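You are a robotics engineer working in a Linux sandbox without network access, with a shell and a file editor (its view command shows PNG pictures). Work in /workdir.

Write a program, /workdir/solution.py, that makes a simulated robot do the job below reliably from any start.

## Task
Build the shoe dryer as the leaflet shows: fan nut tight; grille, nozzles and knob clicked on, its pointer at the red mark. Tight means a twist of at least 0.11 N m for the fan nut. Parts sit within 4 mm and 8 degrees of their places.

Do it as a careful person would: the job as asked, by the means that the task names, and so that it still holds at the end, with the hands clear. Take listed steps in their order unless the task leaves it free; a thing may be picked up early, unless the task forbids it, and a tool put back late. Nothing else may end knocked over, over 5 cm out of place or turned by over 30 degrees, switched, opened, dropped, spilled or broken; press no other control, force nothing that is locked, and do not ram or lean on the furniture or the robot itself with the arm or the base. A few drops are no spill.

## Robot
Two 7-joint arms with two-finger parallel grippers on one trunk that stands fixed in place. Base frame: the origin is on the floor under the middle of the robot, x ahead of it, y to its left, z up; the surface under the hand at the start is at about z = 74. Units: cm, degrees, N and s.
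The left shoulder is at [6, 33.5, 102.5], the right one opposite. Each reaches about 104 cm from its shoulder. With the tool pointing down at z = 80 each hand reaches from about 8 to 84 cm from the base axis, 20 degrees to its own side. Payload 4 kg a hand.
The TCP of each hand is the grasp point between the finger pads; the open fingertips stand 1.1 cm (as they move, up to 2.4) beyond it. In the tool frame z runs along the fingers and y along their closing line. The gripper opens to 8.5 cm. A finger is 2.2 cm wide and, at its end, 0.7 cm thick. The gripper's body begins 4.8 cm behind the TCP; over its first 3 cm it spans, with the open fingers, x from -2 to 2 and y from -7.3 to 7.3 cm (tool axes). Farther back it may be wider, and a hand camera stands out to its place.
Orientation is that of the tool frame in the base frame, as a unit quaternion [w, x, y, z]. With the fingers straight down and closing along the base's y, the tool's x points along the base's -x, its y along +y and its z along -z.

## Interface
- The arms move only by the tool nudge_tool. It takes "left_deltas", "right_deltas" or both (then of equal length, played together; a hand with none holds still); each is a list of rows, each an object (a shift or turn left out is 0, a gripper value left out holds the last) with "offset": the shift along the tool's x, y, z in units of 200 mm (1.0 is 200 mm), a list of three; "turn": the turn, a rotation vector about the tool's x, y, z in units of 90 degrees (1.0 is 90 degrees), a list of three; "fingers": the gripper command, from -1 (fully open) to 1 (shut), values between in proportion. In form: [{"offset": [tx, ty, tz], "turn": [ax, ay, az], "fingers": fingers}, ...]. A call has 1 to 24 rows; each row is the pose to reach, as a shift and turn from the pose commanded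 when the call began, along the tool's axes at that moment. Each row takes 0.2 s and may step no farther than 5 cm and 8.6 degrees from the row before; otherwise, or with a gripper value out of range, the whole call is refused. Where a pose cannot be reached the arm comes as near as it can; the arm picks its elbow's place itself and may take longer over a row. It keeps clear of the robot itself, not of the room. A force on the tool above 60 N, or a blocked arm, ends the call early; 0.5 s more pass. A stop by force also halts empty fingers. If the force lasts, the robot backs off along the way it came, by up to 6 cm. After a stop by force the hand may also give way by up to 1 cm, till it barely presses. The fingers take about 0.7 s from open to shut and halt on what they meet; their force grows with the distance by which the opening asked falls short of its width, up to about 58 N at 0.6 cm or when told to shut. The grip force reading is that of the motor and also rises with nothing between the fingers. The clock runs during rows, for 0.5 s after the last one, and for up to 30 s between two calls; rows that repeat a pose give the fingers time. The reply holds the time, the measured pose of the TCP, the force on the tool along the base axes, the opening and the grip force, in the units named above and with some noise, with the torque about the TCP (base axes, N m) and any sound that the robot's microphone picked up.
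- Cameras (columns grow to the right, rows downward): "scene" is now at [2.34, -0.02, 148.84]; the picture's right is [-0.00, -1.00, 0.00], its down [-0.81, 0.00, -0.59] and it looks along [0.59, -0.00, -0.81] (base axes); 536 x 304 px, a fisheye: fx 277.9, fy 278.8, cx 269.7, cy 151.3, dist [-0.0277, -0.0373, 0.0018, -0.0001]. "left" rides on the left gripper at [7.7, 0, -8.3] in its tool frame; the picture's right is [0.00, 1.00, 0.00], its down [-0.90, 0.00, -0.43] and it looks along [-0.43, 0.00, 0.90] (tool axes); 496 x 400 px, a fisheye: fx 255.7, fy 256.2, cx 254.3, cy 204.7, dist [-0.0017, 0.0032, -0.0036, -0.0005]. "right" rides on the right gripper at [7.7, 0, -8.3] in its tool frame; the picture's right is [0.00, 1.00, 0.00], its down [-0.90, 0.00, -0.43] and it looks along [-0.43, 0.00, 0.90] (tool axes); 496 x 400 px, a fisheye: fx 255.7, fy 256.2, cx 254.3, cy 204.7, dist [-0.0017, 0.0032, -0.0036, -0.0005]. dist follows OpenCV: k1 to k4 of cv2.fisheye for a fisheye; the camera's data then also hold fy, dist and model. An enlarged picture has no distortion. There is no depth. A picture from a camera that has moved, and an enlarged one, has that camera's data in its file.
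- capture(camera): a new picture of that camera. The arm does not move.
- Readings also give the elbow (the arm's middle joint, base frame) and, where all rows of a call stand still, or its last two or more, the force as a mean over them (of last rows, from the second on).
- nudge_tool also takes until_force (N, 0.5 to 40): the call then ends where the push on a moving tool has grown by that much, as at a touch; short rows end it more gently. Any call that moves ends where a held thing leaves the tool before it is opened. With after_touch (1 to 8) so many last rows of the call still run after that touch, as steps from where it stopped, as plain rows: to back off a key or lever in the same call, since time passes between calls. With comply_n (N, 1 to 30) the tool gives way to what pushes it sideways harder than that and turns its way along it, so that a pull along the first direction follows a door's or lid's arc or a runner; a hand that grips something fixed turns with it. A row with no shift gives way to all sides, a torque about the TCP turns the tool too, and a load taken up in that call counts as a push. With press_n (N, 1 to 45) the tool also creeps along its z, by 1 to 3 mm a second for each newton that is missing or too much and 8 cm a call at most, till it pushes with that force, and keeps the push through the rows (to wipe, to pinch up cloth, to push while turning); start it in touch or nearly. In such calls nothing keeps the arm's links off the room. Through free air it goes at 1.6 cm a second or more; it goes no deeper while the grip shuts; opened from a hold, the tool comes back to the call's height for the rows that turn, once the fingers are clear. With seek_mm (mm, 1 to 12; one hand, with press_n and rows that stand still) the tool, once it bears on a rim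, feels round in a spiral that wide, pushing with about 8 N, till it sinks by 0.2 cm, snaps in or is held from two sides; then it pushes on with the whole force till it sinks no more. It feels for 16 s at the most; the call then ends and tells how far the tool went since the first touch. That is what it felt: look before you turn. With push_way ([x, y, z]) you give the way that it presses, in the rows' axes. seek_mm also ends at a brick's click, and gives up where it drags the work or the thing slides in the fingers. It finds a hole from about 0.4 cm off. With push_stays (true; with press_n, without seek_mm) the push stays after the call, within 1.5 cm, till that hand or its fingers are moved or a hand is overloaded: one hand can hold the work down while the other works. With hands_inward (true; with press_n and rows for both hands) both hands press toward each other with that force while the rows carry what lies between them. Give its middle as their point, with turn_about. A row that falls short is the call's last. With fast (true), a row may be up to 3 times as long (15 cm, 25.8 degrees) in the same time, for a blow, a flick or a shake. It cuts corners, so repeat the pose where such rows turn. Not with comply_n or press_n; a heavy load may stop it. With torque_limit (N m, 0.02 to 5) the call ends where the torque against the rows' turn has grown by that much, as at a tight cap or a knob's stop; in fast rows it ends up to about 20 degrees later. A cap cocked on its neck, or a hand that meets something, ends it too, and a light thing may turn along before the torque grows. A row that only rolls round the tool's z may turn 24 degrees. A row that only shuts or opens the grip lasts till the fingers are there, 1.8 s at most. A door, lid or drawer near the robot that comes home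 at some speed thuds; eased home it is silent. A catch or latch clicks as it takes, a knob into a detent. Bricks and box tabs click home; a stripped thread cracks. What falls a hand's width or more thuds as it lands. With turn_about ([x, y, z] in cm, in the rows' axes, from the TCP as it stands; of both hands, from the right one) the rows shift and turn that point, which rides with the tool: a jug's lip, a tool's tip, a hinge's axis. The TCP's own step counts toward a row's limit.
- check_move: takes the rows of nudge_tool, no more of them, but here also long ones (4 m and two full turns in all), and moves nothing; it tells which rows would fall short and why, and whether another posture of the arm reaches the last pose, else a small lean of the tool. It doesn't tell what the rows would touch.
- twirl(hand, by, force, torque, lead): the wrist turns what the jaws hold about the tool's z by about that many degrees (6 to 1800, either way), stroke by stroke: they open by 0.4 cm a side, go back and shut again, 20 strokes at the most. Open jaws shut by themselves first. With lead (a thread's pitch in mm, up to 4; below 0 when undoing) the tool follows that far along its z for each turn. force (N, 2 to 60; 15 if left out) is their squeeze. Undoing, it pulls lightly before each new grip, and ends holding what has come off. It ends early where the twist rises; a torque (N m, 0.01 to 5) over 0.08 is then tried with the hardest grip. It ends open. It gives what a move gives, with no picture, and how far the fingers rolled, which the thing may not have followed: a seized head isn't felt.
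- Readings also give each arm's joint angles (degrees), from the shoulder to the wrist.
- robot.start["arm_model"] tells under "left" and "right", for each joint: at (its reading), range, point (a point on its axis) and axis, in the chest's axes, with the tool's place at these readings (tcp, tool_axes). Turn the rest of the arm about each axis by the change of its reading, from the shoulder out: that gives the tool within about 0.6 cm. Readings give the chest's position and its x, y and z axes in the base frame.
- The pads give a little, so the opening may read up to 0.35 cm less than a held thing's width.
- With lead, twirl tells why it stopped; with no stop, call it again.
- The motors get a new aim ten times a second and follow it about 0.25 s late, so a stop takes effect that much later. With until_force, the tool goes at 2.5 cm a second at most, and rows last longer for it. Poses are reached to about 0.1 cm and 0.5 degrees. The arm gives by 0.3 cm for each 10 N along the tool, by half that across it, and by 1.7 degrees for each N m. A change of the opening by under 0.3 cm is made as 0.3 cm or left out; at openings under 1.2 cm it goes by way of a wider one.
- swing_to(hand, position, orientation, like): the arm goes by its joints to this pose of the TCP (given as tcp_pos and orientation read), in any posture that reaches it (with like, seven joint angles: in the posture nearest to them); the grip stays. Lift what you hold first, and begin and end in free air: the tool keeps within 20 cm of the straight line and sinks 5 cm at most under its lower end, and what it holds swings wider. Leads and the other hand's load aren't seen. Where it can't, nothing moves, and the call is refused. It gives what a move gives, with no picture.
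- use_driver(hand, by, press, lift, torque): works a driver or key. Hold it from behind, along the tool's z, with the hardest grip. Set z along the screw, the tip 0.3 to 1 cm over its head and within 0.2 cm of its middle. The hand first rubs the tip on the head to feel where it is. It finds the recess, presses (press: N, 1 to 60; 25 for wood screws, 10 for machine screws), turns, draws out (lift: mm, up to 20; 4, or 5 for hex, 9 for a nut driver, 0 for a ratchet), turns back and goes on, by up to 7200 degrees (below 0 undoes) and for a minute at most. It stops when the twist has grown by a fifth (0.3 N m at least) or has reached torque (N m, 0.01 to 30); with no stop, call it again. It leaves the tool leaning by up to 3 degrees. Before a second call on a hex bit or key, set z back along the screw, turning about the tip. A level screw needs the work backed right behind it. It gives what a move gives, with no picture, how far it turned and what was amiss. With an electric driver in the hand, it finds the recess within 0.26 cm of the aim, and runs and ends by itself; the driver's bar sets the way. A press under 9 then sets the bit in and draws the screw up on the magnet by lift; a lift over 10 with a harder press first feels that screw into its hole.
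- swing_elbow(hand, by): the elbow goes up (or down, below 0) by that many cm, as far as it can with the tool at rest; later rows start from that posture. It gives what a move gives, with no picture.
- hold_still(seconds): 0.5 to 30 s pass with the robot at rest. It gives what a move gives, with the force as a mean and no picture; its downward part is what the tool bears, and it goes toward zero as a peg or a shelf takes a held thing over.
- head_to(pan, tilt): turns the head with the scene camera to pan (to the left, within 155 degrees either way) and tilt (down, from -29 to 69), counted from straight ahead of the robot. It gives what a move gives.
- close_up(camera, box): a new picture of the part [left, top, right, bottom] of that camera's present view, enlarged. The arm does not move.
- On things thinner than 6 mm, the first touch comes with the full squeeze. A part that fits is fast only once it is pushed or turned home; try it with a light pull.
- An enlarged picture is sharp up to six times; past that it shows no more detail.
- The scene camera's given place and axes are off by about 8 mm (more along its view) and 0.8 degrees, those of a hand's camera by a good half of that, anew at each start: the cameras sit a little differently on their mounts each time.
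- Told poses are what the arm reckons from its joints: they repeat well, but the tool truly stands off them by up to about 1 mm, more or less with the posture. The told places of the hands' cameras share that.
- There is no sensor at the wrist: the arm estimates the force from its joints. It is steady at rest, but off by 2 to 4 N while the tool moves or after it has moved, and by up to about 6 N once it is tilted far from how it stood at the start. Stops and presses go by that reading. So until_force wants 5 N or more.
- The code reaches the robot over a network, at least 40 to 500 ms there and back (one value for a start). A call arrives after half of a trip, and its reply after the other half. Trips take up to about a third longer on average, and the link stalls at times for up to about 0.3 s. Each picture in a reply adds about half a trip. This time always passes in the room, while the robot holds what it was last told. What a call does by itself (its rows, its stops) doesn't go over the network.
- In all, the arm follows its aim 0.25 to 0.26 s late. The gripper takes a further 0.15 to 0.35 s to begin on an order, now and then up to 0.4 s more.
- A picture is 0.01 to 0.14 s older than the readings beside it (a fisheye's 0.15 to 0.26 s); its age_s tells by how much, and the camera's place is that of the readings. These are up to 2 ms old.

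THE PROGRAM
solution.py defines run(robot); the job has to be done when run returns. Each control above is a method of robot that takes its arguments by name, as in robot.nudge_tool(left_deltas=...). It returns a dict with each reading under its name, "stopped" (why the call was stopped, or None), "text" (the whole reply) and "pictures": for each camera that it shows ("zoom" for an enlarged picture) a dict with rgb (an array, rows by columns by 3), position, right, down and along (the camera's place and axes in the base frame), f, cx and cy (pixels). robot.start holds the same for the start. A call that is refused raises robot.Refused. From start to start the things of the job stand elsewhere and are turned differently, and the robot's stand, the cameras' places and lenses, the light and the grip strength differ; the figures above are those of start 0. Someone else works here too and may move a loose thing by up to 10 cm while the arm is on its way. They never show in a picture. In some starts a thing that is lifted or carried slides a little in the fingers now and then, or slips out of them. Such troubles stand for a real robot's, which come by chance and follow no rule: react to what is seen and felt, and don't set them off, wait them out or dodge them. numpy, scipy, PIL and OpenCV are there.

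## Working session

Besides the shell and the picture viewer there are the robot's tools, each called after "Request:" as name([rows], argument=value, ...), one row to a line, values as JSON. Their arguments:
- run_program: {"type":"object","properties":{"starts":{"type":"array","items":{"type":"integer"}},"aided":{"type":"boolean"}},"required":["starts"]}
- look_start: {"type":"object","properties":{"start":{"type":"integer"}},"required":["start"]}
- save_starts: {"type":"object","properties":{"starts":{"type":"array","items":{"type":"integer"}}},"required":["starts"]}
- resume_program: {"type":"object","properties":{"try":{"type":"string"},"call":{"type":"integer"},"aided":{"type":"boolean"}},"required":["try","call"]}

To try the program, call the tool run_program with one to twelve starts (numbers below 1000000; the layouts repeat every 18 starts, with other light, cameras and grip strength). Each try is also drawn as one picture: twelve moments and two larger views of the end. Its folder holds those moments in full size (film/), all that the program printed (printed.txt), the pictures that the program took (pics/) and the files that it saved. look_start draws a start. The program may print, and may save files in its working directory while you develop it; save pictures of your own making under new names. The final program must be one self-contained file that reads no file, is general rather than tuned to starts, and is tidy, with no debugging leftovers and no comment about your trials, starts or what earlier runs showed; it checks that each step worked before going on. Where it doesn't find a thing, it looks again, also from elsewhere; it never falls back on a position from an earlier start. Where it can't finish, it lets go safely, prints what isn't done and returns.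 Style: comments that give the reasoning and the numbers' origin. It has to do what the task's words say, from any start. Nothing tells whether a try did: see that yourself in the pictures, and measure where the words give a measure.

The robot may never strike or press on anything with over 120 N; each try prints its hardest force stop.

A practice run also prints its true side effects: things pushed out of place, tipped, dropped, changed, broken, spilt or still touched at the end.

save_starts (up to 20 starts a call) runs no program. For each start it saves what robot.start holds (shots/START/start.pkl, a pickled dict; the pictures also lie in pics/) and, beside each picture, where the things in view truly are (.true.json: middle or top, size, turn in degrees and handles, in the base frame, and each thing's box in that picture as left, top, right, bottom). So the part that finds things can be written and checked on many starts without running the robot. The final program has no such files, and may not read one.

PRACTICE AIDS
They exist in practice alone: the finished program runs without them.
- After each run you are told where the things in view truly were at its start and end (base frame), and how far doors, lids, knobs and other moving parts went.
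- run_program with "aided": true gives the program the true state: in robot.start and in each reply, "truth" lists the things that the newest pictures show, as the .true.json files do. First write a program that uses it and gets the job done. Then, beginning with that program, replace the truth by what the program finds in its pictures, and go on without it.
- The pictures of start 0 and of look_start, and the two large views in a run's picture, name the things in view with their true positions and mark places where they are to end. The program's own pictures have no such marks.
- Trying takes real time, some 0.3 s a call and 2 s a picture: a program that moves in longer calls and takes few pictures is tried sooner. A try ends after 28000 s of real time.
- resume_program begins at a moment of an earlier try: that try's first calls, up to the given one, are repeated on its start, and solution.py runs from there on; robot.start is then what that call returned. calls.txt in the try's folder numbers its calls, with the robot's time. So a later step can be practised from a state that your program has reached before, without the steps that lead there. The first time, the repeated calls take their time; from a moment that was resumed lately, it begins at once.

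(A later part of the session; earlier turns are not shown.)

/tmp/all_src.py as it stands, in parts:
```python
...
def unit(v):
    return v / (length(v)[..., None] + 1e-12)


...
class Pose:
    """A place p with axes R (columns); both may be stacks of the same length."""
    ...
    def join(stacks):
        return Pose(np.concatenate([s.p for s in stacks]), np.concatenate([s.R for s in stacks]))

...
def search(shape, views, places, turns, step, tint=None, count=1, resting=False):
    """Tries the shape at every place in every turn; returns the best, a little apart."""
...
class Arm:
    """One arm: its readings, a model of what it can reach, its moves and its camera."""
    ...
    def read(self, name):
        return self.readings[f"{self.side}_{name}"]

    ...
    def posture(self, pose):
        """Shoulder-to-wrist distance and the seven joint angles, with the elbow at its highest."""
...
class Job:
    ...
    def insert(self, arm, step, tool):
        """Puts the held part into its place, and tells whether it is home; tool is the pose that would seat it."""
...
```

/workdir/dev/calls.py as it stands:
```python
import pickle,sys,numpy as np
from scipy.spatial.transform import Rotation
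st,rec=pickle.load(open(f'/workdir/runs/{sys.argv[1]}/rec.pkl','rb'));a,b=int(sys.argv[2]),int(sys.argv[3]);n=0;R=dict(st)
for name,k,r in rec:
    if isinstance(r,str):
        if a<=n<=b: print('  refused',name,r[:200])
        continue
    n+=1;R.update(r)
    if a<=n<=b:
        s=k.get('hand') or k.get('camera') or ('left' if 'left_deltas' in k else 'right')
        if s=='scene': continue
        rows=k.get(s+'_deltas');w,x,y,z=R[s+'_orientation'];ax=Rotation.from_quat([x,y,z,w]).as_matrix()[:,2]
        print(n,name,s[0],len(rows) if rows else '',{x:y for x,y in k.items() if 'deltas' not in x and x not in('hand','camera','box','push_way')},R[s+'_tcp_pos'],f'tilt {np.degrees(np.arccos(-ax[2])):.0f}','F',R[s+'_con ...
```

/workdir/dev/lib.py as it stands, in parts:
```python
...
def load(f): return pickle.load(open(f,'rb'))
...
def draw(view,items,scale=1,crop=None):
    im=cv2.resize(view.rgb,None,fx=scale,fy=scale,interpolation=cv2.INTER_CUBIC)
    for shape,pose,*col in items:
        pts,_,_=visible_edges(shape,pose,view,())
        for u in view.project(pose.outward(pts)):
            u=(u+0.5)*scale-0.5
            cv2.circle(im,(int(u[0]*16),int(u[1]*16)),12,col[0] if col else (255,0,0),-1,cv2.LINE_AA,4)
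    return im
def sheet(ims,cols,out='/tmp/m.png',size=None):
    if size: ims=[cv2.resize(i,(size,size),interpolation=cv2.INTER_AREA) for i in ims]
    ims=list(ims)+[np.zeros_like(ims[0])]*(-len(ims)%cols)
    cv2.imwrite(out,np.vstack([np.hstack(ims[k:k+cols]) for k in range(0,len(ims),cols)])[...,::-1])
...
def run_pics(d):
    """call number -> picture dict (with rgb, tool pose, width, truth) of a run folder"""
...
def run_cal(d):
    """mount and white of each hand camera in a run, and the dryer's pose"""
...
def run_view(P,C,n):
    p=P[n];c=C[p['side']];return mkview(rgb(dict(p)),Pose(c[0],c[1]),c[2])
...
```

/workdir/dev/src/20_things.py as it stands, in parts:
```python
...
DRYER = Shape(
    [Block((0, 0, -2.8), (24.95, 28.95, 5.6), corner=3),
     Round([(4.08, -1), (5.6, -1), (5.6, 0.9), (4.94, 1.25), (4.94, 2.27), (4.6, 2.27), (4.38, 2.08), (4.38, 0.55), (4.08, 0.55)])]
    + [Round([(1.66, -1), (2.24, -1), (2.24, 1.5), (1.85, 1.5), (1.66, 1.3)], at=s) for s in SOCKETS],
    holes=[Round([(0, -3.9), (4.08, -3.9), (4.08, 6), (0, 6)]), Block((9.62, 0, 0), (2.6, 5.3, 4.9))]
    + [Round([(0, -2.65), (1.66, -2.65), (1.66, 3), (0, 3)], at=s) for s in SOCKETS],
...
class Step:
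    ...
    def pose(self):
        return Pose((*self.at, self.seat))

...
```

```bash
cd /workdir; sed -n '109,200p' runs/016_start7/log.txt | cut -c1-210; sed -n '450,456p;811,820p' runs/016_start7/log.txt | cut -c1-260
```

```text
[221 579s] == step 6 strainer
[221 579s]  plan right tilt 0 merit 0.3 from [42.5, 16.0, 74.9] ptilt 0 to [62.5, -22.8, 81.6]
[224 584s]   fit pick strainer score 0.84 shown 1.00 n 466 moved [-0.01, -0.07, 0.0] [0.0, 0.0, 0.0] err[0.02, -0.03, 0.02] truetilt 0
[227 592s]   gripped 3.08
[229 594s]     nudge_tool {} z 86.42 F [-1.4, 1.5, -0.8] stopped in row 4 (right hand): the held thing left the tool; the commanded pose is now the measured one
[229 594s] TROUBLE Trouble a part slipped out of the fingers ['advance', 'install', 'carry', 'travel', 'go', 'follow', 'nudge']
[250 630s]   fit refined dryer score 0.57 shown 0.42 n 1925 moved [0.05, 0.05, 0.0] [0.0, 0.0, 0.1] [54.19, -11.91, 80.37]
[250 630s]  examine orange nozzle [49.3, 31.9, 77.3] tilt 85
[257 658s]   fit identify orange nozzle score 0.69 shown 1.00 n 663 moved [-0.05, 0.06, 0.2] [-0.3, -0.3, 0.1] 
[257 658s]   fit identify orange nozzle score 0.69 shown 1.00 n 674 moved [0.19, 0.07, 0.11] [-2.1, -0.9, 4.3] 
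[257 658s]   fit identify orange nozzle score 0.35 shown 1.00 n 630 moved [-0.05, -0.37, -0.59] [-5.0, -0.8, 2.2] 
[257 658s]   fit identify orange nozzle score 0.37 shown 1.00 n 640 moved [0.13, -0.02, -0.38] [-3.9, 0.2, -3.5] 
[257 658s]  examined [49.2, 32.0, 77.5] score 0.69 tilt 85 
[257 658s] survey: missing [] dryer [54.19, -11.91, 80.37] 0.03 odd [('orange nozzle', [49.2, 32.0, 77.5], 85, '')]
[257 658s] == step 6 strainer
[257 658s]  plan right tilt 0 merit 0.3 from [42.7, 16.1, 74.9] ptilt 0 to [62.6, -22.7, 81.6]
[261 672s]   fit pick strainer score 0.84 shown 1.00 n 459 moved [-0.03, -0.1, -0.0] [0.0, 0.0, 0.0] err[0.04, -0.05, 0.02] truetilt 0
[264 679s]   gripped 3.08
[268 687s]   fit see_load strainer score 0.80 shown 1.00 n 161 moved [-0.08, -0.04, -0.13] [-0.1, 0.4, -0.0] err[-0.12, -0.06, -0.13] truetilt 0
[268 687s]   fit aim dryer score 0.54 shown 0.18 n 97 moved [-0.02, -0.08, 0.0] [0.0, 0.0, 0.1] [54.17, -11.99, 80.37]
[270 691s]   inserted gap 3.24 xy [0.01, -0.01] home True
[273 694s]   fit identify strainer score 0.89 shown 0.49 n 195 moved [0.09, -0.06, -0.02] [0.0, 0.0, 0.0] err[-0.04, -0.04, -0.05] truetilt 0
[273 694s]   inspect proud -0.02
[273 694s] == step 7 strainer
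[273 694s]  plan right tilt 10 merit -0.3 from [42.6, 23.0, 74.9] ptilt 0 to [62.5, -1.2, 81.6]
[276 700s]   fit pick strainer score 0.85 shown 1.00 n 456 moved [-0.04, -0.1, -0.0] [0.0, 0.0, 0.0] err[0.03, -0.05, 0.02] truetilt 0
[279 707s]   gripped 3.08
[282 713s]   fit see_load strainer score 0.75 shown 1.00 n 146 moved [-0.11, -0.1, 0.43] [-0.1, 0.1, 0.0] err[0.01, -0.07, -0.1] truetilt 1
[282 713s]   fit aim dryer score 0.55 shown 0.18 n 101 moved [0.24, 0.02, 0.0] [0.0, 0.0, 0.1] [54.42, -11.97, 80.37]
[284 717s]     nudge_tool {'until_force': 9} z 84.41 F [-1.6, -0.2, 3.2] stopped in row 6 (right hand): the force on the tool changed by as much as was asked; the commanded pose now l
[285 724s]     nudge_tool {'press_n': 10, 'seek_mm': 4} z 84.4 F [-0.7, 0.4, 0.6] stopped in row 2 (right hand): the force on the tool passed its limit at 60 N (the readings are from after the
[285 724s]   inserted gap 3.73 xy [-0.19, -0.2] home True
[288 727s]   fit identify strainer score 0.38 shown 0.75 n 301 moved [0.03, -0.1, 0.48] [0.0, 0.0, 0.0] err[0.09, -0.14, -2.65] truetilt 15
[288 727s]   inspect None
[291 734s]     nudge_tool {'until_force': 9} z 84.32 F [-1.6, -1.2, 2.3] stopped in row 11 (right hand): the force on the tool changed by as much as was asked; the commanded pose now 
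[292 736s]   pressed proud 2.45
[293 736s]   fit identify strainer score 0.35 shown 0.66 n 263 moved [0.05, -0.09, 0.24] [0.0, 0.0, 0.0] err[0.11, -0.13, -2.89] truetilt 15
[293 736s]   inspect None
[293 736s] TROUBLE Trouble the strainer is not home ['advance', 'install']
[314 771s]   fit refined dryer score 0.55 shown 0.42 n 1907 moved [-0.23, 0.04, 0.0] [0.0, 0.0, -0.1] [54.18, -11.93, 80.37]
[314 771s]  try_place
[316 780s]   fit identify strainer score 0.34 shown 0.73 n 284 moved [0.08, -0.06, 0.33] [-0.0, 0.0, 0.0] err[-0.06, -0.07, -2.8] truetilt 15
[316 780s]   inspect None
[319 786s]     nudge_tool {'until_force': 9} z 84.29 F [-2.0, -0.1, 3.6] stopped in row 10 (right hand): the force on the tool changed by as much as was asked; the commanded pose now 
[320 788s]   pressed proud 2.42
[321 788s]   fit identify strainer score 0.36 shown 0.72 n 293 moved [0.01, 0.0, 0.82] [-0.0, 0.0, 0.0] err[-0.14, -0.02, -2.31] truetilt 15
[321 788s]   inspect None
[321 788s]  examine orange nozzle [49.2, 31.9, 77.3] tilt 85
[328 819s]   fit identify orange nozzle score 0.72 shown 1.00 n 663 moved [-0.05, 0.04, 0.2] [-0.4, -0.2, -0.2] 
[328 819s]   fit identify orange nozzle score 0.72 shown 1.00 n 663 moved [0.19, 0.05, 0.12] [-2.5, -0.8, 4.1] 
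[328 819s]   fit identify orange nozzle score 0.31 shown 1.00 n 639 moved [-0.09, -0.35, -0.16] [-3.7, -0.7, 3.1] 
[328 819s]   fit identify orange nozzle score 0.36 shown 1.00 n 640 moved [0.13, -0.03, -0.4] [-3.8, 0.3, -3.4] 
[328 819s]  examined [49.2, 32.0, 77.5] score 0.72 tilt 86 
[328 819s]  examine strainer [69.3, -17.8, 78.6] tilt 85
[336 842s]   fit identify strainer score 0.35 shown 1.00 n 709 moved [0.44, -0.16, 0.11] [-0.1, -12.3, 0.6] err[7.02, 4.86, 0.22] truetilt 0
[336 842s]   fit identify strainer score 0.36 shown 1.00 n 689 moved [-0.2, 0.18, 0.15] [-0.1, -7.3, -0.3] err[7.19, 7.19, -0.35] truetilt 0
[336 842s]   fit identify strainer score 0.30 shown 1.00 n 641 moved [0.38, -0.14, 0.41] [-0.1, -12.2, 0.7] err[7.02, 4.86, 0.21] truetilt 0
[336 842s]   fit identify strainer score 0.27 shown 1.00 n 585 moved [-0.24, 0.11, 0.32] [-0.0, -7.3, -0.2] err[7.2, 7.12, -0.36] truetilt 0
[336 842s]  examined [69.9, -15.6, 78.2] score 0.36 tilt 73 err[7.19, 7.19, -0.35] truetilt 0
[336 842s]  examine strainer [69.4, -5.3, 75.9] tilt 82
[343 860s]   fit identify strainer score 0.27 shown 1.00 n 689 moved [0.04, 0.09, -0.23] [-0.1, 4.8, 0.5] err[6.76, -4.09, -6.08] truetilt 15
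[343 860s]   fit identify strainer score 0.34 shown 1.00 n 774 moved [-0.1, -0.09, 0.45] [0.0, -7.8, 0.2] err[6.63, -4.28, -6.22] truetilt 15
[343 860s]   fit identify strainer score 0.30 shown 1.00 n 736 moved [0.05, 0.11, -0.35] [-0.1, 4.9, 0.4] err[6.76, -4.09, -6.07] truetilt 15
[343 860s]   fit identify strainer score 0.34 shown 1.00 n 781 moved [-0.08, -0.22, 0.69] [-0.0, -7.8, 0.1] err[6.63, -4.41, -6.19] truetilt 15
[343 860s]  examined [69.3, -5.5, 75.5] score 0.34 tilt 88 err[6.63, -4.41, -6.19] truetilt 15
[343 860s]  examine strainer [69.3, -15.8, 78.5] tilt 86
[350 878s]   fit identify strainer score 0.24 shown 1.00 n 696 moved [-0.09, 0.14, -0.02] [-0.1, -0.6, 1.2] err[6.52, 7.16, -0.09] truetilt 0
[350 878s]   fit identify strainer score 0.24 shown 1.00 n 694 moved [-0.01, 0.1, 0.36] [-0.1, -9.4, 0.3] err[7.03, 5.91, -0.39] truetilt 0
[350 878s]   fit identify strainer score 0.28 shown 1.00 n 735 moved [-0.09, -0.16, 0.02] [-0.1, -0.6, 1.2] err[6.52, 6.84, -0.07] truetilt 0
[350 878s]   fit identify strainer score 0.28 shown 1.00 n 742 moved [0.04, -0.12, 0.15] [-0.2, -9.5, 0.3] err[7.01, 5.7, -0.35] truetilt 0
[350 878s]  examined [69.2, -16.0, 78.5] score 0.28 tilt 95 err[6.52, 6.84, -0.07] truetilt 0
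[350 878s]  examine strainer [80.0, -41.9, 76.2] tilt 74
[357 913s]   fit identify strainer score 0.21 shown 1.00 n 766 moved [0.09, 0.2, -0.2] [2.7, -0.1, -8.7] err[17.38, -19.01, -2.64] truetilt 0
[357 913s]   fit identify strainer score 0.40 shown 1.00 n 801 moved [0.11, -0.06, -0.45] [0.1, 1.2, -1.1] err[16.61, -21.14, -2.32] truetilt 0
[357 913s]   fit identify strainer score 0.21 shown 1.00 n 792 moved [0.05, -0.04, -0.22] [2.3, 0.6, -7.8] err[17.36, -19.02, -2.65] truetilt 0
[357 913s]   fit identify strainer score 0.41 shown 1.00 n 780 moved [0.1, -0.03, -0.43] [0.2, 0.9, -1.3] err[16.61, -21.13, -2.32] truetilt 0
[357 913s]  examined [79.3, -43.9, 76.3] score 0.41 tilt 81 err[16.61, -21.13, -2.32] truetilt 0
[357 913s]  examine strainer [76.2, -62.0, 76.1] tilt 100
[364 931s]   fit identify strainer score 0.24 shown 1.00 n 709 moved [-0.17, -0.19, -0.56] [5.1, -2.6, -1.6] err[13.32, -39.43, -2.94] truetilt 0
[364 931s]   fit identify strainer score 0.26 shown 1.00 n 764 moved [0.16, -0.06, 0.01] [-2.5, -0.9, 2.9] err[13.26, -38.09, -1.41] truetilt 0
[364 931s]   fit identify strainer score 0.27 shown 1.00 n 780 moved [-0.04, -0.24, -0.39] [5.0, -2.6, -1.7] err[13.41, -39.47, -2.92] truetilt 0
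[364 931s]   fit identify strainer score 0.31 shown 1.00 n 837 moved [0.17, -0.07, 0.09] [-2.5, -1.0, 2.9] err[13.2, -38.1, -1.4] truetilt 0
[364 931s]  examined [75.9, -60.9, 77.2] score 0.31 tilt 83 err[13.2, -38.1, -1.4] truetilt 0
[364 931s]  examine strainer [82.5, -64.0, 76.2] tilt 80
[371 947s]   fit identify strainer score 0.27 shown 1.00 n 733 moved [-0.33, -0.25, 0.31] [0.6, 0.3, 2.8] err[19.55, -41.48, -2.12] truetilt 0
[371 947s]   fit identify strainer score 0.17 shown 1.00 n 679 moved [0.46, 0.1, -0.18] [1.6, 0.3, 6.2] err[19.04, -41.48, -3.58] truetilt 0
[371 947s]   fit identify strainer score 0.32 shown 1.00 n 766 moved [-0.26, -0.27, 0.3] [0.6, 0.3, 2.8] err[19.55, -41.48, -2.12] truetilt 0
[371 947s]   fit identify strainer score 0.19 shown 1.00 n 733 moved [0.14, 0.23, -0.28] [1.5, 0.4, 6.0] err[18.86, -41.43, -3.72] truetilt 0
[371 947s]  examined [82.3, -64.3, 76.5] score 0.32 tilt 99 err[19.55, -41.48, -2.12] truetilt 0
[371 947s] survey: missing ['strainer'] dryer [54.18, -11.93, 80.37] 0.05 odd [('orange nozzle', [49.2, 32.0, 77.5], 86, '')]
[391 986s]   fit refined dryer score 0.54 shown 0.36 n 3270 moved [-0.01, 0.0, 0.0] [0.0, 0.0, -0.1] [54.17, -11.92, 80.37]
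[391 986s]  examine orange nozzle [49.2, 31.9, 77.3] tilt 86
[760 2048s] == step 7 strainer
[760 2048s] TROUBLE Trouble no strainer can be gripped ['advance']
[781 2085s]   fit refined dryer score 0.56 shown 0.42 n 1914 moved [0.0, 0.01, 0.0] [0.0, 0.0, 0.0] [54.18, -11.91, 80.37]
[781 2085s]  try_place
[782 2093s] TROUBLE Trouble the right arm was held up ['try_place', 'travel', 'go']
[783 2097s]  examine orange nozzle [49.2, 31.9, 77.3] tilt 86
[790 2126s]   fit identify orange nozzle score 0.66 shown 1.00 n 670 moved [-0.01, 0.05, 0.23] [-0.0, -0.2, 0.2] 
[1431 3997s]  examined [78.9, -53.5, 75.6] score 0.51 tilt 75 err[16.22, -30.69, -2.95] truetilt 0
[1431 3997s] survey: missing ['strainer'] dryer [54.03, -11.91, 80.37] 0.1 odd [('orange nozzle', [49.2, 31.9, 77.4], 86, ''), ('strainer', [78.9, -53.5, 75.6], 75, 'err[16.22, -30.69, -2.95] truetilt 0')]
[1431 3997s] == step 7 strainer
[1431 3997s] TROUBLE Trouble no strainer can be gripped ['advance']
[1452 4035s]   fit refined dryer score 0.43 shown 0.41 n 1861 moved [-0.13, 0.28, 0.0] [0.0, 0.0, 0.2] [53.9, -11.63, 80.37]
[1452 4035s]   fit refined dryer score 0.32 shown 0.41 n 1858 moved [-0.66, 0.66, 0.0] [0.0, 0.0, -0.1] [53.37, -11.25, 80.37]
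[1452 4035s] TROUBLE Trouble the dryer is not to be seen ['survey', 'find_dryer']
[1454 4045s] end real 4664
```

```bash
cd /workdir; sed -n 60,100p dev/lib.py; python3 dev/calls.py 016_start7 780 784; python3 dev/calls.py 016_start7 283 286;python3 dev/calls.py 016_start7 1431 1454
```

```text
    if not os.path.exists(f):
        P=run_pics(d);out={}
        import re
        b=Pose(eval(re.search(r'dryer (\[.*?\])',[l for l in open(d+'/log.txt') if 'survey:' in l][0])[1]))
        for s in('left','right'):
            V=[mkview(rgb(p)) for p in [p for p in P.values() if p['side']==s][:9]]
            m,pose,miss=calibrate(V[4:]+V[:4],b);pl=pose.outward(patch((-2,0,2),(-11,-9,9,11),[0]))
            w=np.median(np.concatenate([sample(v.tint,v.project(pl)[None])[0][v.shows(pl)] for v in V[4:]]),axis=0)
            out[s]=(np.array(m.p),np.array(m.R),w);out['dryer']=(np.array(pose.p),np.array(pose.R))
        pickle.dump(out,open(f,'wb'))
    return load(f)
def run_view(P,C,n):
    p=P[n];c=C[p['side']];return mkview(rgb(dict(p)),Pose(c[0],c[1]),c[2])
def log_calls(d,pat):
    import re
    return [int(l[1:].split()[0]) for l in open(d+'/log.txt') if re.search(pat,l)]
780 nudge_tool r 8 {} [59.32, -26.23, 107.16] tilt nan F [-2.0, -0.6, -0.4] w 0.0  
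781 close_up r  {} [59.32, -26.23, 107.16] tilt nan F [-2.0, -0.6, -0.4] w 0.0  
782 nudge_tool r 9 {} [61.08, -4.15, 94.83] tilt 9 F [-1.6, -0.3, -0.3] w 0.0  
783 hold_still r  {'seconds': 3} [61.11, -4.16, 94.86] tilt 9 F [-1.7, -0.2, -0.3] w 0.0  
784 nudge_tool r 14 {} [35.82, -49.94, 106.02] tilt 0 F [-1.0, 0.1, -1.2] w 0.0  
283 nudge_tool r 5 {} [62.51, -1.21, 85.56] tilt 10 F [-0.8, 0.1, 1.3] w 3.08  
284 nudge_tool r 6 {'until_force': 9} [62.59, -1.2, 84.41] tilt 10 F [-1.6, -0.2, 3.2] w 3.08 stopped in row 6 (right hand): the force on the tool changed by as muc 
285 nudge_tool r 2 {'press_n': 10, 'seek_mm': 4} [62.39, -1.42, 84.4] tilt 11 F [-0.7, 0.4, 0.6] w 3.08 stopped in row 2 (right hand): the force on the tool passed its limit  
286 nudge_tool r 2 {} [62.43, -1.37, 84.39] tilt 11 F [-0.8, 0.6, -0.3] w 4.21  
1431 close_up r  {} [78.91, -51.44, 87.52] tilt 28 F [-2.6, -0.7, -4.1] w 0.0  
1432 hold_still r  {'seconds': 3} [78.89, -51.45, 87.51] tilt 28 F [-2.5, -0.7, -4.0] w 0.0  
1433 nudge_tool l 2 {} [35.95, 50.02, 106.0] tilt 0 F [1.1, -0.7, -1.0] w 0.0  
1434 nudge_tool r 21 {} [36.06, -50.05, 106.07] tilt 0 F [-2.3, -0.1, -2.6] w 0.0  
1435 nudge_tool l 13 {} [39.71, 3.32, 107.17] tilt 0 F [1.4, 1.1, 0.2] w 0.0  
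1436 close_up l  {} [39.71, 3.32, 107.17] tilt 0 F [1.4, 1.1, 0.2] w 0.0  
1437 nudge_tool l 8 {} [39.21, 26.54, 107.01] tilt 0 F [2.0, -0.2, -0.7] w 0.0  
1438 close_up l  {} [39.21, 26.54, 107.01] tilt 0 F [2.0, -0.2, -0.7] w 0.0  
1439 nudge_tool l 7 {} [59.14, 26.45, 107.1] tilt 0 F [0.7, 1.3, 0.3] w 0.0  
1440 close_up l  {} [59.14, 26.45, 107.1] tilt 0 F [0.7, 1.3, 0.3] w 0.0  
1441 nudge_tool l 8 {} [57.9, 3.84, 106.99] tilt 3 F [1.3, 0.3, 0.3] w 0.0  
1442 close_up l  {} [57.9, 3.84, 106.99] tilt 3 F [1.3, 0.3, 0.3] w 0.0  
1443 nudge_tool r 2 {} [36.03, -50.09, 106.05] tilt 0 F [-2.6, -0.3, -2.9] w 0.0  
1444 nudge_tool l 14 {} [36.1, 50.12, 106.11] tilt 0 F [1.3, -0.7, -0.6] w 0.0  
1445 nudge_tool r 8 {} [39.24, -26.31, 107.06] tilt 0 F [-3.4, -1.3, -2.0] w 0.0  
1446 close_up r  {} [39.24, -26.31, 107.06] tilt 0 F [-3.4, -1.3, -2.0] w 0.0  
1447 nudge_tool r 8 {} [39.4, -49.17, 107.14] tilt 0 F [-3.1, 0.3, -3.2] w 0.0  
1448 close_up r  {} [39.4, -49.17, 107.14] tilt 0 F [-3.1, 0.3, -3.2] w 0.0  
1449 nudge_tool r 7 {} [59.27, -49.29, 107.13] tilt 0 F [-2.4, 0.3, -2.7] w 0.0  
1450 close_up r  {} [59.27, -49.29, 107.13] tilt 0 F [-2.4, 0.3, -2.7] w 0.0  
1451 nudge_tool r 8 {} [59.02, -26.14, 107.04] tilt 0 F [-1.8, 0.0, -2.0] w 0.0  
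1452 close_up r  {} [59.02, -26.14, 107.04] tilt 0 F [-1.8, 0.0, -2.0] w 0.0  
1453 hold_still r  {'seconds': 3} [59.02, -26.17, 107.05] tilt 0 F [-1.8, 0.0, -2.0] w 0.0  
1454 nudge_tool r 10 {} [35.98, -49.98, 105.85] tilt 0 F [-2.3, -0.1, -3.0] w 0.0  /workdir/dev/calls.py:13: RuntimeWarning: invalid value encountered in arccos
  print(n,name,s[0],len(rows) if rows else '',{x:y for x,y in k.items() if 'deltas' not in x and x not in('hand','camera','box','push_way')},R[s+'_tcp_pos'],f'tilt {np.degrees(np.arccos(-ax[2])):.0f}','F',R[s+'_contact_force'],'w',R[s+'_grip_width'],(r['stopped'] or '')[:70],[l[:60] for l in r['text'].split('\n') if l.startswith('heard')] or '')
```

```bash
cd /workdir; cat > /tmp/d.py <<'E'
import sys;sys.path.insert(0,'/workdir/dev')
from lib import *
d='/workdir/runs/016_start7'
st,rec=load(d+'/rec.pkl');rec=[r for r in rec if not isinstance(r[2],str)]
n=782;name,k,r=rec[n-1];print(r['text'][:900]);print([np.round(np.array(x['offset'])*20,1).tolist() for x in k['right_deltas']]);print([np.round(np.array(x['turn'])*90,1).tolist() for x in k['right_deltas']])
print(rec[n-3][2]['right_joint angles'], rec[284][2]['text'][:700])
P=run_pics(d);C=run_cal(d)
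D=Pose([54.18,-11.92,80.37])
ims=[draw(run_view(P,C,n),[(DRYER,D)]) for n in (282,288,1436,1442,1446,1452)]
sheet(ims,3,size=520)
E
python3 /tmp/d.py
```

```text
clock: 2093.3
left_tcp_pos: [36.08, 50.0, 106.04]
left_orientation: [0.001, 0.985, 0.173, -0.001]
left_contact_force: [0.0, 1.0, -0.1]
left_moment: [-0.06, -0.17, -0.11]
left_grip_width: 0.0
left_grasp_force: 37.7
left_joint angles: [-42.5, 6.1, -14.2, 97.6, 1.5, 76.6, 8.1]
left_elbow: [8.81, 36.29, 144.31]
right_tcp_pos: [61.08, -4.15, 94.83]
right_orientation: [-0.021, 0.966, 0.244, 0.078]
right_contact_force: [-1.6, -0.3, -0.3]
right_moment: [0.13, -0.11, -0.27]
right_grip_width: 0.0
right_grasp_force: 36.6
right_joint angles: [175.3, -65.5, 91.0, 68.6, 72.2, 90.4, -36.6]
right_elbow: [44.01, -34.91, 120.5]
right hand out of reach, approached as far as the arm can: row 6 (row 6: joint 1 at its end (1 is at the shoulder); short by 0.9 cm and 1.0 degrees)
right joints allow a turn about the tool's z of: [140.0, -210.0]
chest position: [0.01, -0.02, 102.47]
chest axes: [[1.0, 0.0, 0.0], 
[[0.9, -3.7, 2.2], [1.8, -7.3, 4.6], [2.6, -10.9, 7.0], [3.4, -14.6, 9.4], [4.1, -18.3, 11.7], [4.8, -22.5, 12.4], [5.1, -23.9, 15.5], [5.1, -23.9, 15.5], [5.1, -23.9, 15.5]]
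[[0.1, 1.7, -3.7], [0.2, 3.2, -7.3], [0.4, 4.8, -10.7], [0.8, 6.3, -14.2], [1.2, 7.7, -17.5], [1.8, 9.3, -21.2], [2.0, 9.9, -22.4], [2.0, 9.9, -22.4], [2.0, 9.9, -22.4]]
[158.0, -42.6, 115.2, 59.6, 38.1, 97.1, -22.3] clock: 723.6
left_tcp_pos: [35.95, 50.01, 105.98]
left_orientation: [0.0, 0.985, 0.173, 0.001]
left_contact_force: [1.0, -0.3, -1.0]
left_mean force: [1.2, -0.02, -1.14]
left_moment: [0.26, 0.02, -0.11]
left_grip_width: 0.0
left_grasp_force: 37.2
left_joint angles: [-42.4, 5.8, -14.0, 98.1, 1.5, 76.2, 8.2]
left_elbow: [8.59, 36.21, 144.39]
right_tcp_pos: [62.39, -1.42, 84.4]
right_orientation: [-0.023, 0.958, 0.272, 0.089]
right_contact_force: [-0.7, 0.4, 0.6]
right_mean force: [-3.89, -1.38, 9.18]
right_moment: [-0.05, -0.04, -0.08]
right_grip_width: 3.08
right_grasp_force: 47.0
right_joint angles: [25.0, 49.1, -8.1, 70.6, 8.0, 50.3, -2.7]
right_elbow: [35.01, -20.1, 130.09]
right joints al
```

View /tmp/m.png

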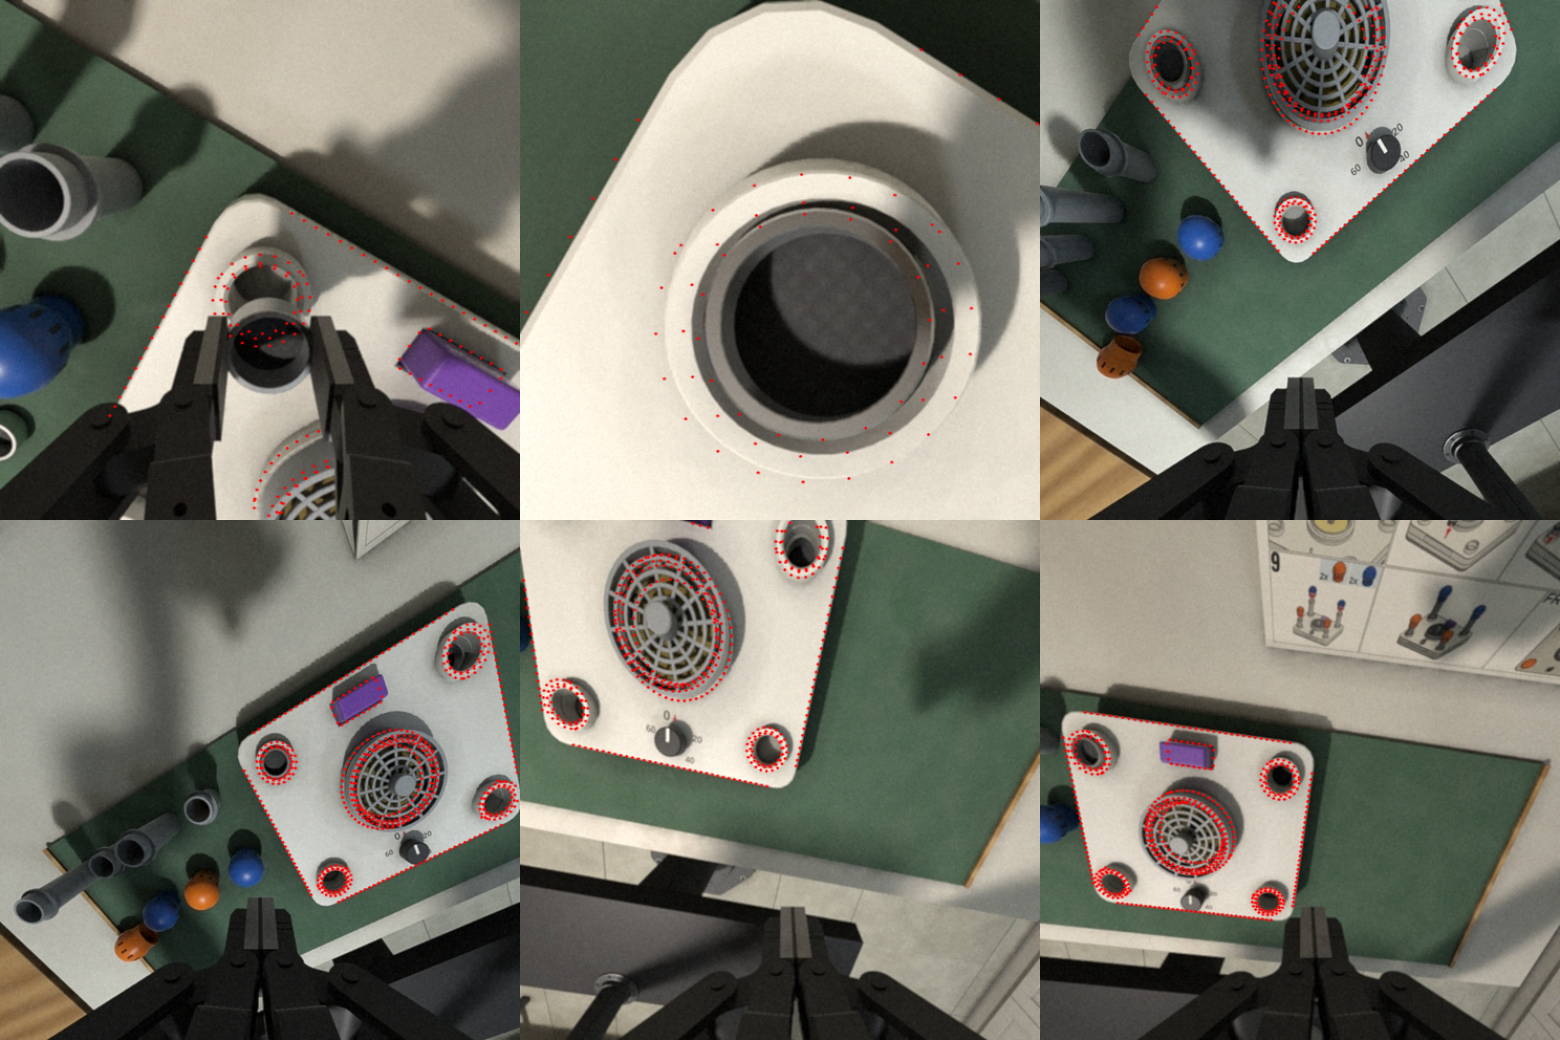

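```bash
cd /workdir; cat > /tmp/d.py <<'E'
import sys;sys.path.insert(0,'/workdir/dev')
from lib import *
import warnings;warnings.simplefilter('ignore')
for d in ['016_start7','016_start4']+[f'015_start{k}' for k in (1,7,13)]:
  st,rec=load(f'/workdir/runs/{d}/rec.pkl');rec=[r for r in rec if not isinstance(r[2],str)]
  st['pictures']=load('/workdir/shots/0/start.pkl')['pictures']
  R=dict(st);A=[Arm(None,s,R) for s in('left','right')];last={a:0 for a in A};c=0
  for n,(name,k,r) in enumerate(rec,1):
    R.update({x:y for x,y in r.items() if x!='pictures'})
    for a in A:
        m=a.posture(a.pose)[1];j=np.array(a.read('joint angles'));dv=np.abs(j-m).max()
        if n>4 and abs(dv-last[a])>25 and c<14: c+=1;print(d,n,a.side,np.round(a.pose.p),np.round(m),np.round(j),a.read('elbow'));last[a]=dv
E
python3 /tmp/d.py
```

```text
016_start7 8 left [ 40.   3. 107.] [42. 20.  0. 78.  0. 82. -0.] [ 20.  22. -33.  78.  12.  83. -10.] [20.91, 28.2, 141.49]
016_start7 24 left [ 52. -13. 102.] [  46.   44.    0.   46.    0.   81. -137.] [  48.   44.    7.   48.   -5.   80. -134.] [25.8, 11.8, 132.99]
016_start7 35 right [ 57. -13. 102.] [ 22.  35.   0.  64.  -0.  82. 138.] [  1.  40. -43.  63.  26.  86. 121.] [33.0, -33.3, 134.8]
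016_start7 39 right [ 46. -15.  89.] [ 24.  18.   0. 122.  -0.  20.   0.] [ 23.  18.  -0. 122.  -1.  20.   2.] [18.18, -28.4, 142.5]
016_start7 41 right [48. -6. 94.] [ 43.  35.   0.  80.  18.  72. -71.] [ 60.  37.  30.  82.   0.  69. -56.] [19.11, -11.29, 136.1]
016_start7 54 right [ 58. -36.  86.] [-2. 39.  0. 86. -0. 55.  3.] [-0. 39.  5. 86. -4. 55.  7.] [32.6, -33.59, 134.97]
016_start7 92 right [ 54. -12.  83.] [ 24.  42.   0.  87.  -0.  51. 156.] [  50.   49.   47.   89.  -40.   60. -172.] [27.2, -8.99, 129.79]
016_start7 94 right [ 54. -12.  83.] [ 24.  42.   0.  87.   1.  50. -25.] [ 24.  42.   1.  88.  -0.  50. -23.] [31.91, -22.0, 133.68]
016_start7 149 right [ 44. -12.  87.] [ 30.  29.   0. 103.   0.  48. 120.] [  3.  35. -40. 102.  28.  53.  96.] [29.9, -32.62, 137.1]
016_start7 175 right [ 33. -32.  87.] [  3.  12.   0. 132.  -0.  36. -10.] [ -2.  12.  -4. 132.   1.  36. -10.] [14.7, -33.81, 143.61]
016_start7 233 left [ 40.   3. 107.] [42. 20.  0. 78.  0. 83. -0.] [ 16.  24. -39.  77.  15.  84. -13.] [22.21, 29.0, 141.09]
016_start7 242 left [ 36.  50. 106.] [-29.   5.   0.  98.   0.  77.   9.] [-34.   6.  -5.  98.   1.  77.   9.] [9.21, 35.81, 144.29]
016_start7 256 left [49. 32. 90.] [ 17.  30.   0. 100.  25.  59.  60.] [ -8.  35. -37.  99.  44.  69.  44.] [29.39, 36.79, 137.21]
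016_start7 325 left [41. 29. 87.] [ 10.  13.   0. 139.   5.   7. -58.] [ 13.  12.   5. 139.  12.   7. -64.] [14.81, 31.41, 143.61]
016_start4 8 left [ 45.  13. 107.] [28. 18.  0. 80. -0. 82.  0.] [  9.  20. -26.  79.   9.  82.  -7.] [20.17, 31.29, 142.12]
016_start4 35 right [ 61.  -3. 102.] [ 28.  45.   0.  43.  -0.  88. 137.] [ 15.  49. -40.  43.  30.  91. 125.] [36.79, -25.39, 130.1]
016_start4 39 right [52. -6. 89.] [ 31.  28.   0. 105.  -0.  27.   1.] [ 25.  28.  -7. 106.   7.  27.  -5.] [23.91, -25.3, 139.8]
016_start4 113 right [59. -2. 83.] [ 31.  52.   0.  65.   1.  62. 178.] [  47.   56.   37.   67.  -32.   67. -162.] [30.12, -7.81, 126.0]
016_start4 115 right [59. -2. 83.] [ 32.  53.   0.  63.   2.  63. -29.] [ 31.  53.   1.  64.   1.  63. -28.] [35.01, -16.02, 127.81]
016_start4 188 right [49. -6. 87.] [ 33.  37.   0.  88.   0.  56. 101.] [ 12.  42. -34.  87.  26.  59.  81.] [33.2, -27.79, 134.19]
016_start4 217 right [ 37. -48. 106.] [-25.   5.   0. 100.  -0.  76.  13.] [-26.   5.  -0.  99.  -0.  76.  14.] [8.98, -35.1, 144.39]
016_start4 267 right [47. 18. 85.] [51. 50.  0. 67. -2. 53. 10.] [ 38.  52. -27.  68.  24.  55.  -6.] [32.5, -13.18, 128.5]
016_start4 327 left [65. 37. 96.] [  8.  31.   0.  89.  31.  47. -71.] [  7.  31.  -0.  89.  31.  47. -70.] [27.51, 31.0, 138.6]
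016_start4 332 left [ 67. -12. 100.] [ 39.  46.   0.  52.   6.  54. -11.] [ 28.  48. -27.  52.  31.  57. -23.] [34.0, 18.89, 130.6]
016_start4 439 right [ 36. -50. 106.] [-29.   5.   0.  99.   0.  76.   9.] [-28.   5.   2.  98.  -0.  76.  10.] [9.01, -35.21, 144.39]
016_start4 465 left [57. 42. 86.] [-9. 39.  0. 87. -0. 54. -6.] [-9. 39.  1. 87. -1. 54. -4.] [31.89, 37.79, 135.31]
015_start1 8 left [ 35.  13. 107.] [35.  7.  0. 95. -0. 79.  0.] [  4.   8. -35.  94.   5.  79.  -4.] [11.69, 33.28, 144.21]
015_start1 35 right [ 52.  -2. 102.] [ 34.  36.   0.  61.  -0.  83. 138.] [ 12.  43. -50.  61.  31.  88. 118.] [34.09, -28.02, 133.39]
015_start1 40 right [42. -7. 90.] [ 36.  19.   0. 120.   0.  21.  -0.] [ 31.  19.  -6. 120.   5.  21.  -4.] [17.87, -26.51, 142.3]
015_start1 44 right [ 50.   1. 102.] [  39.   36.    0.   61.   -0.   83. -137.] [  57.   38.   38.   63.  -23.   86. -121.] [21.0, -11.4, 135.28]
015_start1 47 right [ 59. -30.  83.] [ -6.  59.   0.  58. -18.  87. -34.] [-12.  60. -13.  58.  -8.  86. -40.] [41.32, -41.3, 123.88]
015_start1 88 right [ 34. -17. 107.] [30.  3.  0. 99. -0. 78.  0.] [ -8.   4. -40.  98.   3.  78.  -2.] [8.69, -34.09, 144.49]
015_start1 98 right [ 30. -45.  90.] [-49.  13.   0. 129. -26.  50. -46.] [-49.  13.   1. 129. -26.  51. -46.] [11.79, -40.6, 143.41]
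015_start1 100 right [ 26. -44.  90.] [ -4.  12.   0. 131.  22.  53.  38.] [-29.  14. -28. 130.  28.  56.  31.] [14.38, -38.41, 143.31]
015_start1 104 right [ 30. -48.  84.] [-49.  30.   0. 120. -20.  53. -25.] [-51.  30.  -2. 119. -19.  53. -26.] [18.8, -49.88, 138.79]
015_start1 111 right [ 25. -29.  85.] [ 33.  25.   0. 128.  14.  54.  13.] [  5.  30. -35. 128.  28.  60.  -5.] [26.51, -31.7, 139.2]
015_start1 133 right [ 36. -50. 106.] [-29.   5.   0.  99.  -0.  76.   9.] [-34.   6.  -5.  98.   0.  76.  10.] [9.1, -35.79, 144.39]
015_start1 150 right [26.  4. 83.] [79. 42.  0. 96. 28. 62. 38.] [ 53.  51. -44.  96.  53.  80.  16.] [25.99, -7.6, 129.4]
015_start1 164 right [ 30. -42. 104.] [-17.  -3.   0. 111.   2.  75.  20.] [-25.  -2.  -6. 111.   1.  75.  21.] [4.19, -32.79, 144.5]
015_start7 8 left [ 40.   3. 107.] [42. 20.  0. 78.  0. 82. -0.] [ 20.  22. -33.  78.  12.  83. -10.] [21.01, 28.1, 141.49]
015_start7 24 left [ 52. -13. 102.] [  46.   44.    0.   47.    1.   80. -138.] [  48.   43.    6.   48.   -4.   80. -135.] [25.82, 11.89, 133.1]
015_start7 35 right [ 57. -13. 102.] [ 22.  35.   0.  63.  -0.  82. 138.] [  1.  40. -43.  63.  26.  86. 121.] [33.0, -33.3, 134.8]
015_start7 39 right [ 46. -15.  90.] [ 24.  18.   0. 121.   0.  20.  -0.] [ 23.  18.   0. 122.  -1.  20.   2.] [17.98, -28.4, 142.5]
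015_start7 41 right [48. -6. 94.] [ 43.  35.   0.  80.  18.  72. -71.] [ 60.  36.  30.  82.   1.  69. -56.] [19.11, -11.49, 136.2]
015_start7 82 left [31.  0. 83.] [ 72.  40.   0. 102.  32.  57.  41.] [ 45.  48. -43. 102.  56.  76.  19.] [28.5, 11.4, 130.77]
015_start7 135 left [ 31.  42. 103.] [-18.  -1.   0. 110.   1.  75.  21.] [-28.  -1.  -8. 110.   1.  75.  22.] [4.99, 33.11, 144.5]
015_start7 165 left [32. -6. 83.] [74. 45.  0. 89. 29. 64. 44.] [ 51.  52. -39.  89.  54.  79.  26.] [27.0, 7.79, 128.92]
015_start7 191 left [ 31.  42. 103.] [-17.  -1.   0. 110.   2.  75.  20.] [-25.  -1.  -6. 110.   2.  75.  21.] [5.22, 33.18, 144.57]
015_start13 8 left [ 34.  18. 107.] [ 29.   2.   0. 100.   0.  78.  -0.] [ -1.   3. -30.  99.   2.  78.  -1.] [7.79, 33.61, 144.52]
015_start13 28 right [ 34. -12. 107.] [37.  6.  0. 95. -0. 79.  0.] [  7.   8. -33.  94.   4.  79.  -4.] [11.41, -32.9, 144.21]
015_start13 46 right [ 36. -50. 106.] [-29.   5.   0.  99.   0.  77.   9.] [-24.   5.   6.  98.  -0.  77.  10.] [9.31, -35.11, 144.39]
015_start13 49 left [64. 42. 88.] [ -7.  34.   0.  97.   4.  27. -99.] [ -8.  34.  -1.  97.   4.  27. -98.] [29.2, 36.8, 137.31]
015_start13 51 left [61. 43. 90.] [-2. 51.  0. 58. 15. 85. 54.] [-18.  57. -41.  57.  44.  94.  38.] [39.08, 44.69, 125.8]
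```

```bash
cd /workdir; cat > /tmp/d.py <<'E'
import sys;sys.path.insert(0,'/workdir/dev')
from lib import *
import warnings;warnings.simplefilter('ignore')
for d in ['016_start7']:
  st,rec=load(f'/workdir/runs/{d}/rec.pkl');rec=[r for r in rec if not isinstance(r[2],str)]
  st['pictures']=load('/workdir/shots/0/start.pkl')['pictures']
  R=dict(st);A=[Arm(None,s,R) for s in('left','right')];H=[];c=0
  for n,(name,k,r) in enumerate(rec,1):
    R.update({x:y for x,y in r.items() if x!='pictures'})
    a=A[1];m=a.posture(a.pose)[1];j=np.array(a.read('joint angles'));dv=np.abs(j-m)[:6].max()
    H.append(f"{n} {name} {np.round(a.pose.p)} tilt {180-a.pose.tilt:.0f} {np.round(m)} {np.round(j)} {a.read('elbow')}")
    if n>4 and dv>70 and c<3: c+=1;print('\n'.join(H[-5:] if c==1 else H[-1:]))
E
python3 /tmp/d.py; grep -n "right_joint\|range" /dev/null; python3 -c "
import pickle;s=pickle.load(open('/workdir/shots/0/start.pkl','rb'));print([j['range'] for j in s['arm_model']['right']['joints']] if 'joints' in s['arm_model']['right'] else s['arm_model']['right'])"
```

```text
705 close_up [ 73. -37.  87.] tilt 22 [-12.  61.   0.  43. -22.  78. -29.] [  0.  64.  44.  44. -60.  90. -16.] [44.21, -33.41, 120.21]
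706 nudge_tool [ 74. -35.  87.] tilt 22 [ 8. 61.  0. 44. 23. 78. 29.] [ 23.  65.  50.  45. -23.  78.  49.] [41.7, -18.8, 119.69]
707 close_up [ 74. -35.  87.] tilt 22 [ 8. 61.  0. 44. 23. 78. 29.] [ 23.  65.  50.  45. -23.  78.  49.] [41.7, -18.8, 119.69]
708 nudge_tool [ 74. -35.  87.] tilt 22 [ 8. 61.  0. 44. 23. 78. 29.] [ 23.  65.  50.  45. -23.  78.  49.] [41.7, -18.8, 119.69]
709 nudge_tool [ 36. -50. 106.] tilt 0 [-29.   5.   0.  99.   0.  76.   9.] [ 39.  14.  85. 100. -14.  79.  28.] [15.02, -27.2, 143.18]
710 nudge_tool [ 36. -50. 106.] tilt 0 [-29.   5.   0.  99.   0.  76.   9.] [ 39.  14.  85. 100. -14.  79.  28.] [15.02, -27.2, 143.18]
711 close_up [ 36. -50. 106.] tilt 0 [-29.   5.   0.  99.   0.  76.   9.] [ 39.  14.  85. 100. -14.  79.  28.] [15.02, -27.2, 143.18]
{'at': [-27.17, 18.12, -63.51, 88.23, 16.19, 83.69, 142.97], 'range': [[-175.0, 175.0], [-126.0, 126.0], [-175.0, 175.0], [2.0, 145.0], [-175.0, 175.0], [-117.0, 117.0], [-175.0, 175.0]], 'point': [[6.0, -33.0, -12.84], [5.75, -33.48, 0.0], [11.28, -37.03, 20.0], [16.75, -39.52, 40.17], [32.95, -26.55, 38.07], [41.35, -20.21, 36.91], [41.34, -20.17, 20.17]], 'axis': [[0.0, 0.0, 1.0], [0.4566, 0.8897, 0.0], [-0.2766, 0.142, -0.9504], [-0.5531, 0.7853, 0.2783], [-0.794, -0.598, 0.1092], [-0.6015, 0.7989, 0.0013], [0.0002, -0.0015, 1.0]], 'slides': [False, False, False, False, False, False, False], 'tcp': [41.33, -20.15, 5.96], 'tool_axes': [[-1.0, 0.0009, 0.0002], [0.0009, 1.0, 0.0015], [-0.0002, 0.0015, -1.0]]}
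```

```bash
cd /workdir; ls runs | tail -30 | tr '\n' ' '; grep -h "see_load\|aim" runs/014_start0/log.txt | head -4; cat > /tmp/d.py <<'E'
import sys;sys.path.insert(0,'/workdir/dev')
from lib import *
import re,collections
out=collections.defaultdict(list)
for d in sorted(glob.glob('/workdir/runs/01[46]_start*')):
    if not os.path.exists(d+'/rec.pkl'): continue
    P=run_pics(d);lines=open(d+'/log.txt').read().split('\n')
    g=[t['centre'] for p in P.values() for t in (p['truth'] or []) if t['name']=='fan nut']
    if not g: continue
    true=np.array(g[-1][:2])
    for i,l in enumerate(lines):
        if 'fit aim dryer' in l and 'see_load' in lines[i-1] and 'err[' in lines[i-1]:
            n=int(l[1:].split()[0]);D=np.array(eval(re.findall(r'\[[^\[\]]*\]',l)[-1]));e=np.array(eval(re.search(r'err(\[.*?\])',lines[i-1])[1]))
            kind=re.search(r'see_load (.*?) score',lines[i-1])[1];p=P[n]
            dirn=unit((p['tool'][0]-np.array(p['position']))[:2]);side=np.array([-dirn[1],dirn[0]])
            r=D[:2]-true-e[:2]
            out[kind].append((r@dirn,r@side,e[:2]@dirn,(D[:2]-true)@dirn,e[2],D[2]))
for k,v in out.items():
    v=np.array(v);print(f'{k:12s}',len(v),'rel along/side, load along, dryer along, load z, dryer z',np.round(np.median(v,0),2),'sd',np.round(v.std(0),2))
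E
python3 /tmp/d.py
```

```text
011_start6 012_start6 013_start10 013_start11 013_start12 013_start13 013_start14 013_start16 013_start2 013_start3 013_start5 013_start6 013_start7 013_start8 014_start0 014_start12 014_start13 014_start2 014_start3 014_start7 015_start1 015_start12 015_start13 015_start14 015_start17 015_start4 015_start7 015_start9 016_start4 016_start7 [53 122s]   fit see_load fan wheel score 0.80 shown 0.85 n 336 moved [-0.01, 0.05, 0.04] [-0.1, 0.1, -0.0] err[-0.03, 0.02, 0.13] truetilt 0
[53 122s]   fit aim dryer score 0.55 shown 0.40 n 231 moved [-0.01, 0.02, 0.0] [0.0, 0.0, -0.2] [59.01, -7.02, 80.47]
[69 148s]   fit see_load fan nut score 0.83 shown 1.00 n 85 moved [-0.0, 0.01, 0.03] [0.8, -1.4, 0.0] err[-0.07, -0.04, 0.08] truetilt 1
[69 148s]   fit aim dryer score 0.53 shown 0.50 n 284 moved [-0.01, -0.01, 0.0] [0.0, 0.0, -0.1] [59.0, -7.03, 80.47]
fan wheel    8 rel along/side, load along, dryer along, load z, dryer z [ 9.000e-02 -4.000e-02  3.000e-02  9.000e-02  1.000e-02  8.039e+01] sd [0.06 0.05 0.05 0.07 0.09 0.05]
fan nut      8 rel along/side, load along, dryer along, load z, dryer z [ 6.000e-02 -6.000e-02  8.000e-02  1.100e-01  0.000e+00  8.039e+01] sd [0.08 0.06 0.04 0.07 0.05 0.05]
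filter       9 rel along/side, load along, dryer along, load z, dryer z [ 6.000e-02 -3.000e-02  3.000e-02  1.000e-01  3.000e-02  8.038e+01] sd [0.05 0.04 0.05 0.03 0.07 0.05]
grille       7 rel along/side, load along, dryer along, load z, dryer z [ 3.00e-02  0.00e+00  4.00e-02  7.00e-02 -4.00e-02  8.04e+01] sd [0.05 0.04 0.05 0.05 0.07 0.05]
knob         7 rel along/side, load along, dryer along, load z, dryer z [ 1.00e-02 -5.00e-02  1.10e-01  1.40e-01 -8.00e-02  8.04e+01] sd [0.13 0.09 0.04 0.14 0.07 0.05]
cartridge    7 rel along/side, load along, dryer along, load z, dryer z [ 5.00e-02  1.00e-02  9.00e-02  1.20e-01 -5.00e-02  8.04e+01] sd [0.05 0.09 0.06 0.07 0.1  0.05]
strainer     28 rel along/side, load along, dryer along, load z, dryer z [-8.00e-02 -1.00e-02  6.00e-02  0.00e+00 -4.00e-02  8.04e+01] sd [0.06 0.07 0.06 0.09 0.07 0.05]
long pipe    4 rel along/side, load along, dryer along, load z, dryer z [-1.000e-02  1.000e-02  4.000e-02  1.000e-02 -1.000e-02  8.035e+01] sd [0.1  0.02 0.08 0.05 0.02 0.02]
short pipe   4 rel along/side, load along, dryer along, load z, dryer z [ 1.000e-02  2.000e-02  4.000e-02  3.000e-02 -4.000e-02  8.035e+01] sd [0.08 0.07 0.03 0.05 0.05 0.02]
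blue nozzle  4 rel along/side, load along, dryer along, load z, dryer z [ 3.000e-02 -3.000e-02  2.000e-02  4.000e-02  1.700e-01  8.035e+01] sd [0.06 0.05 0.06 0.07 0.07 0.02]
```

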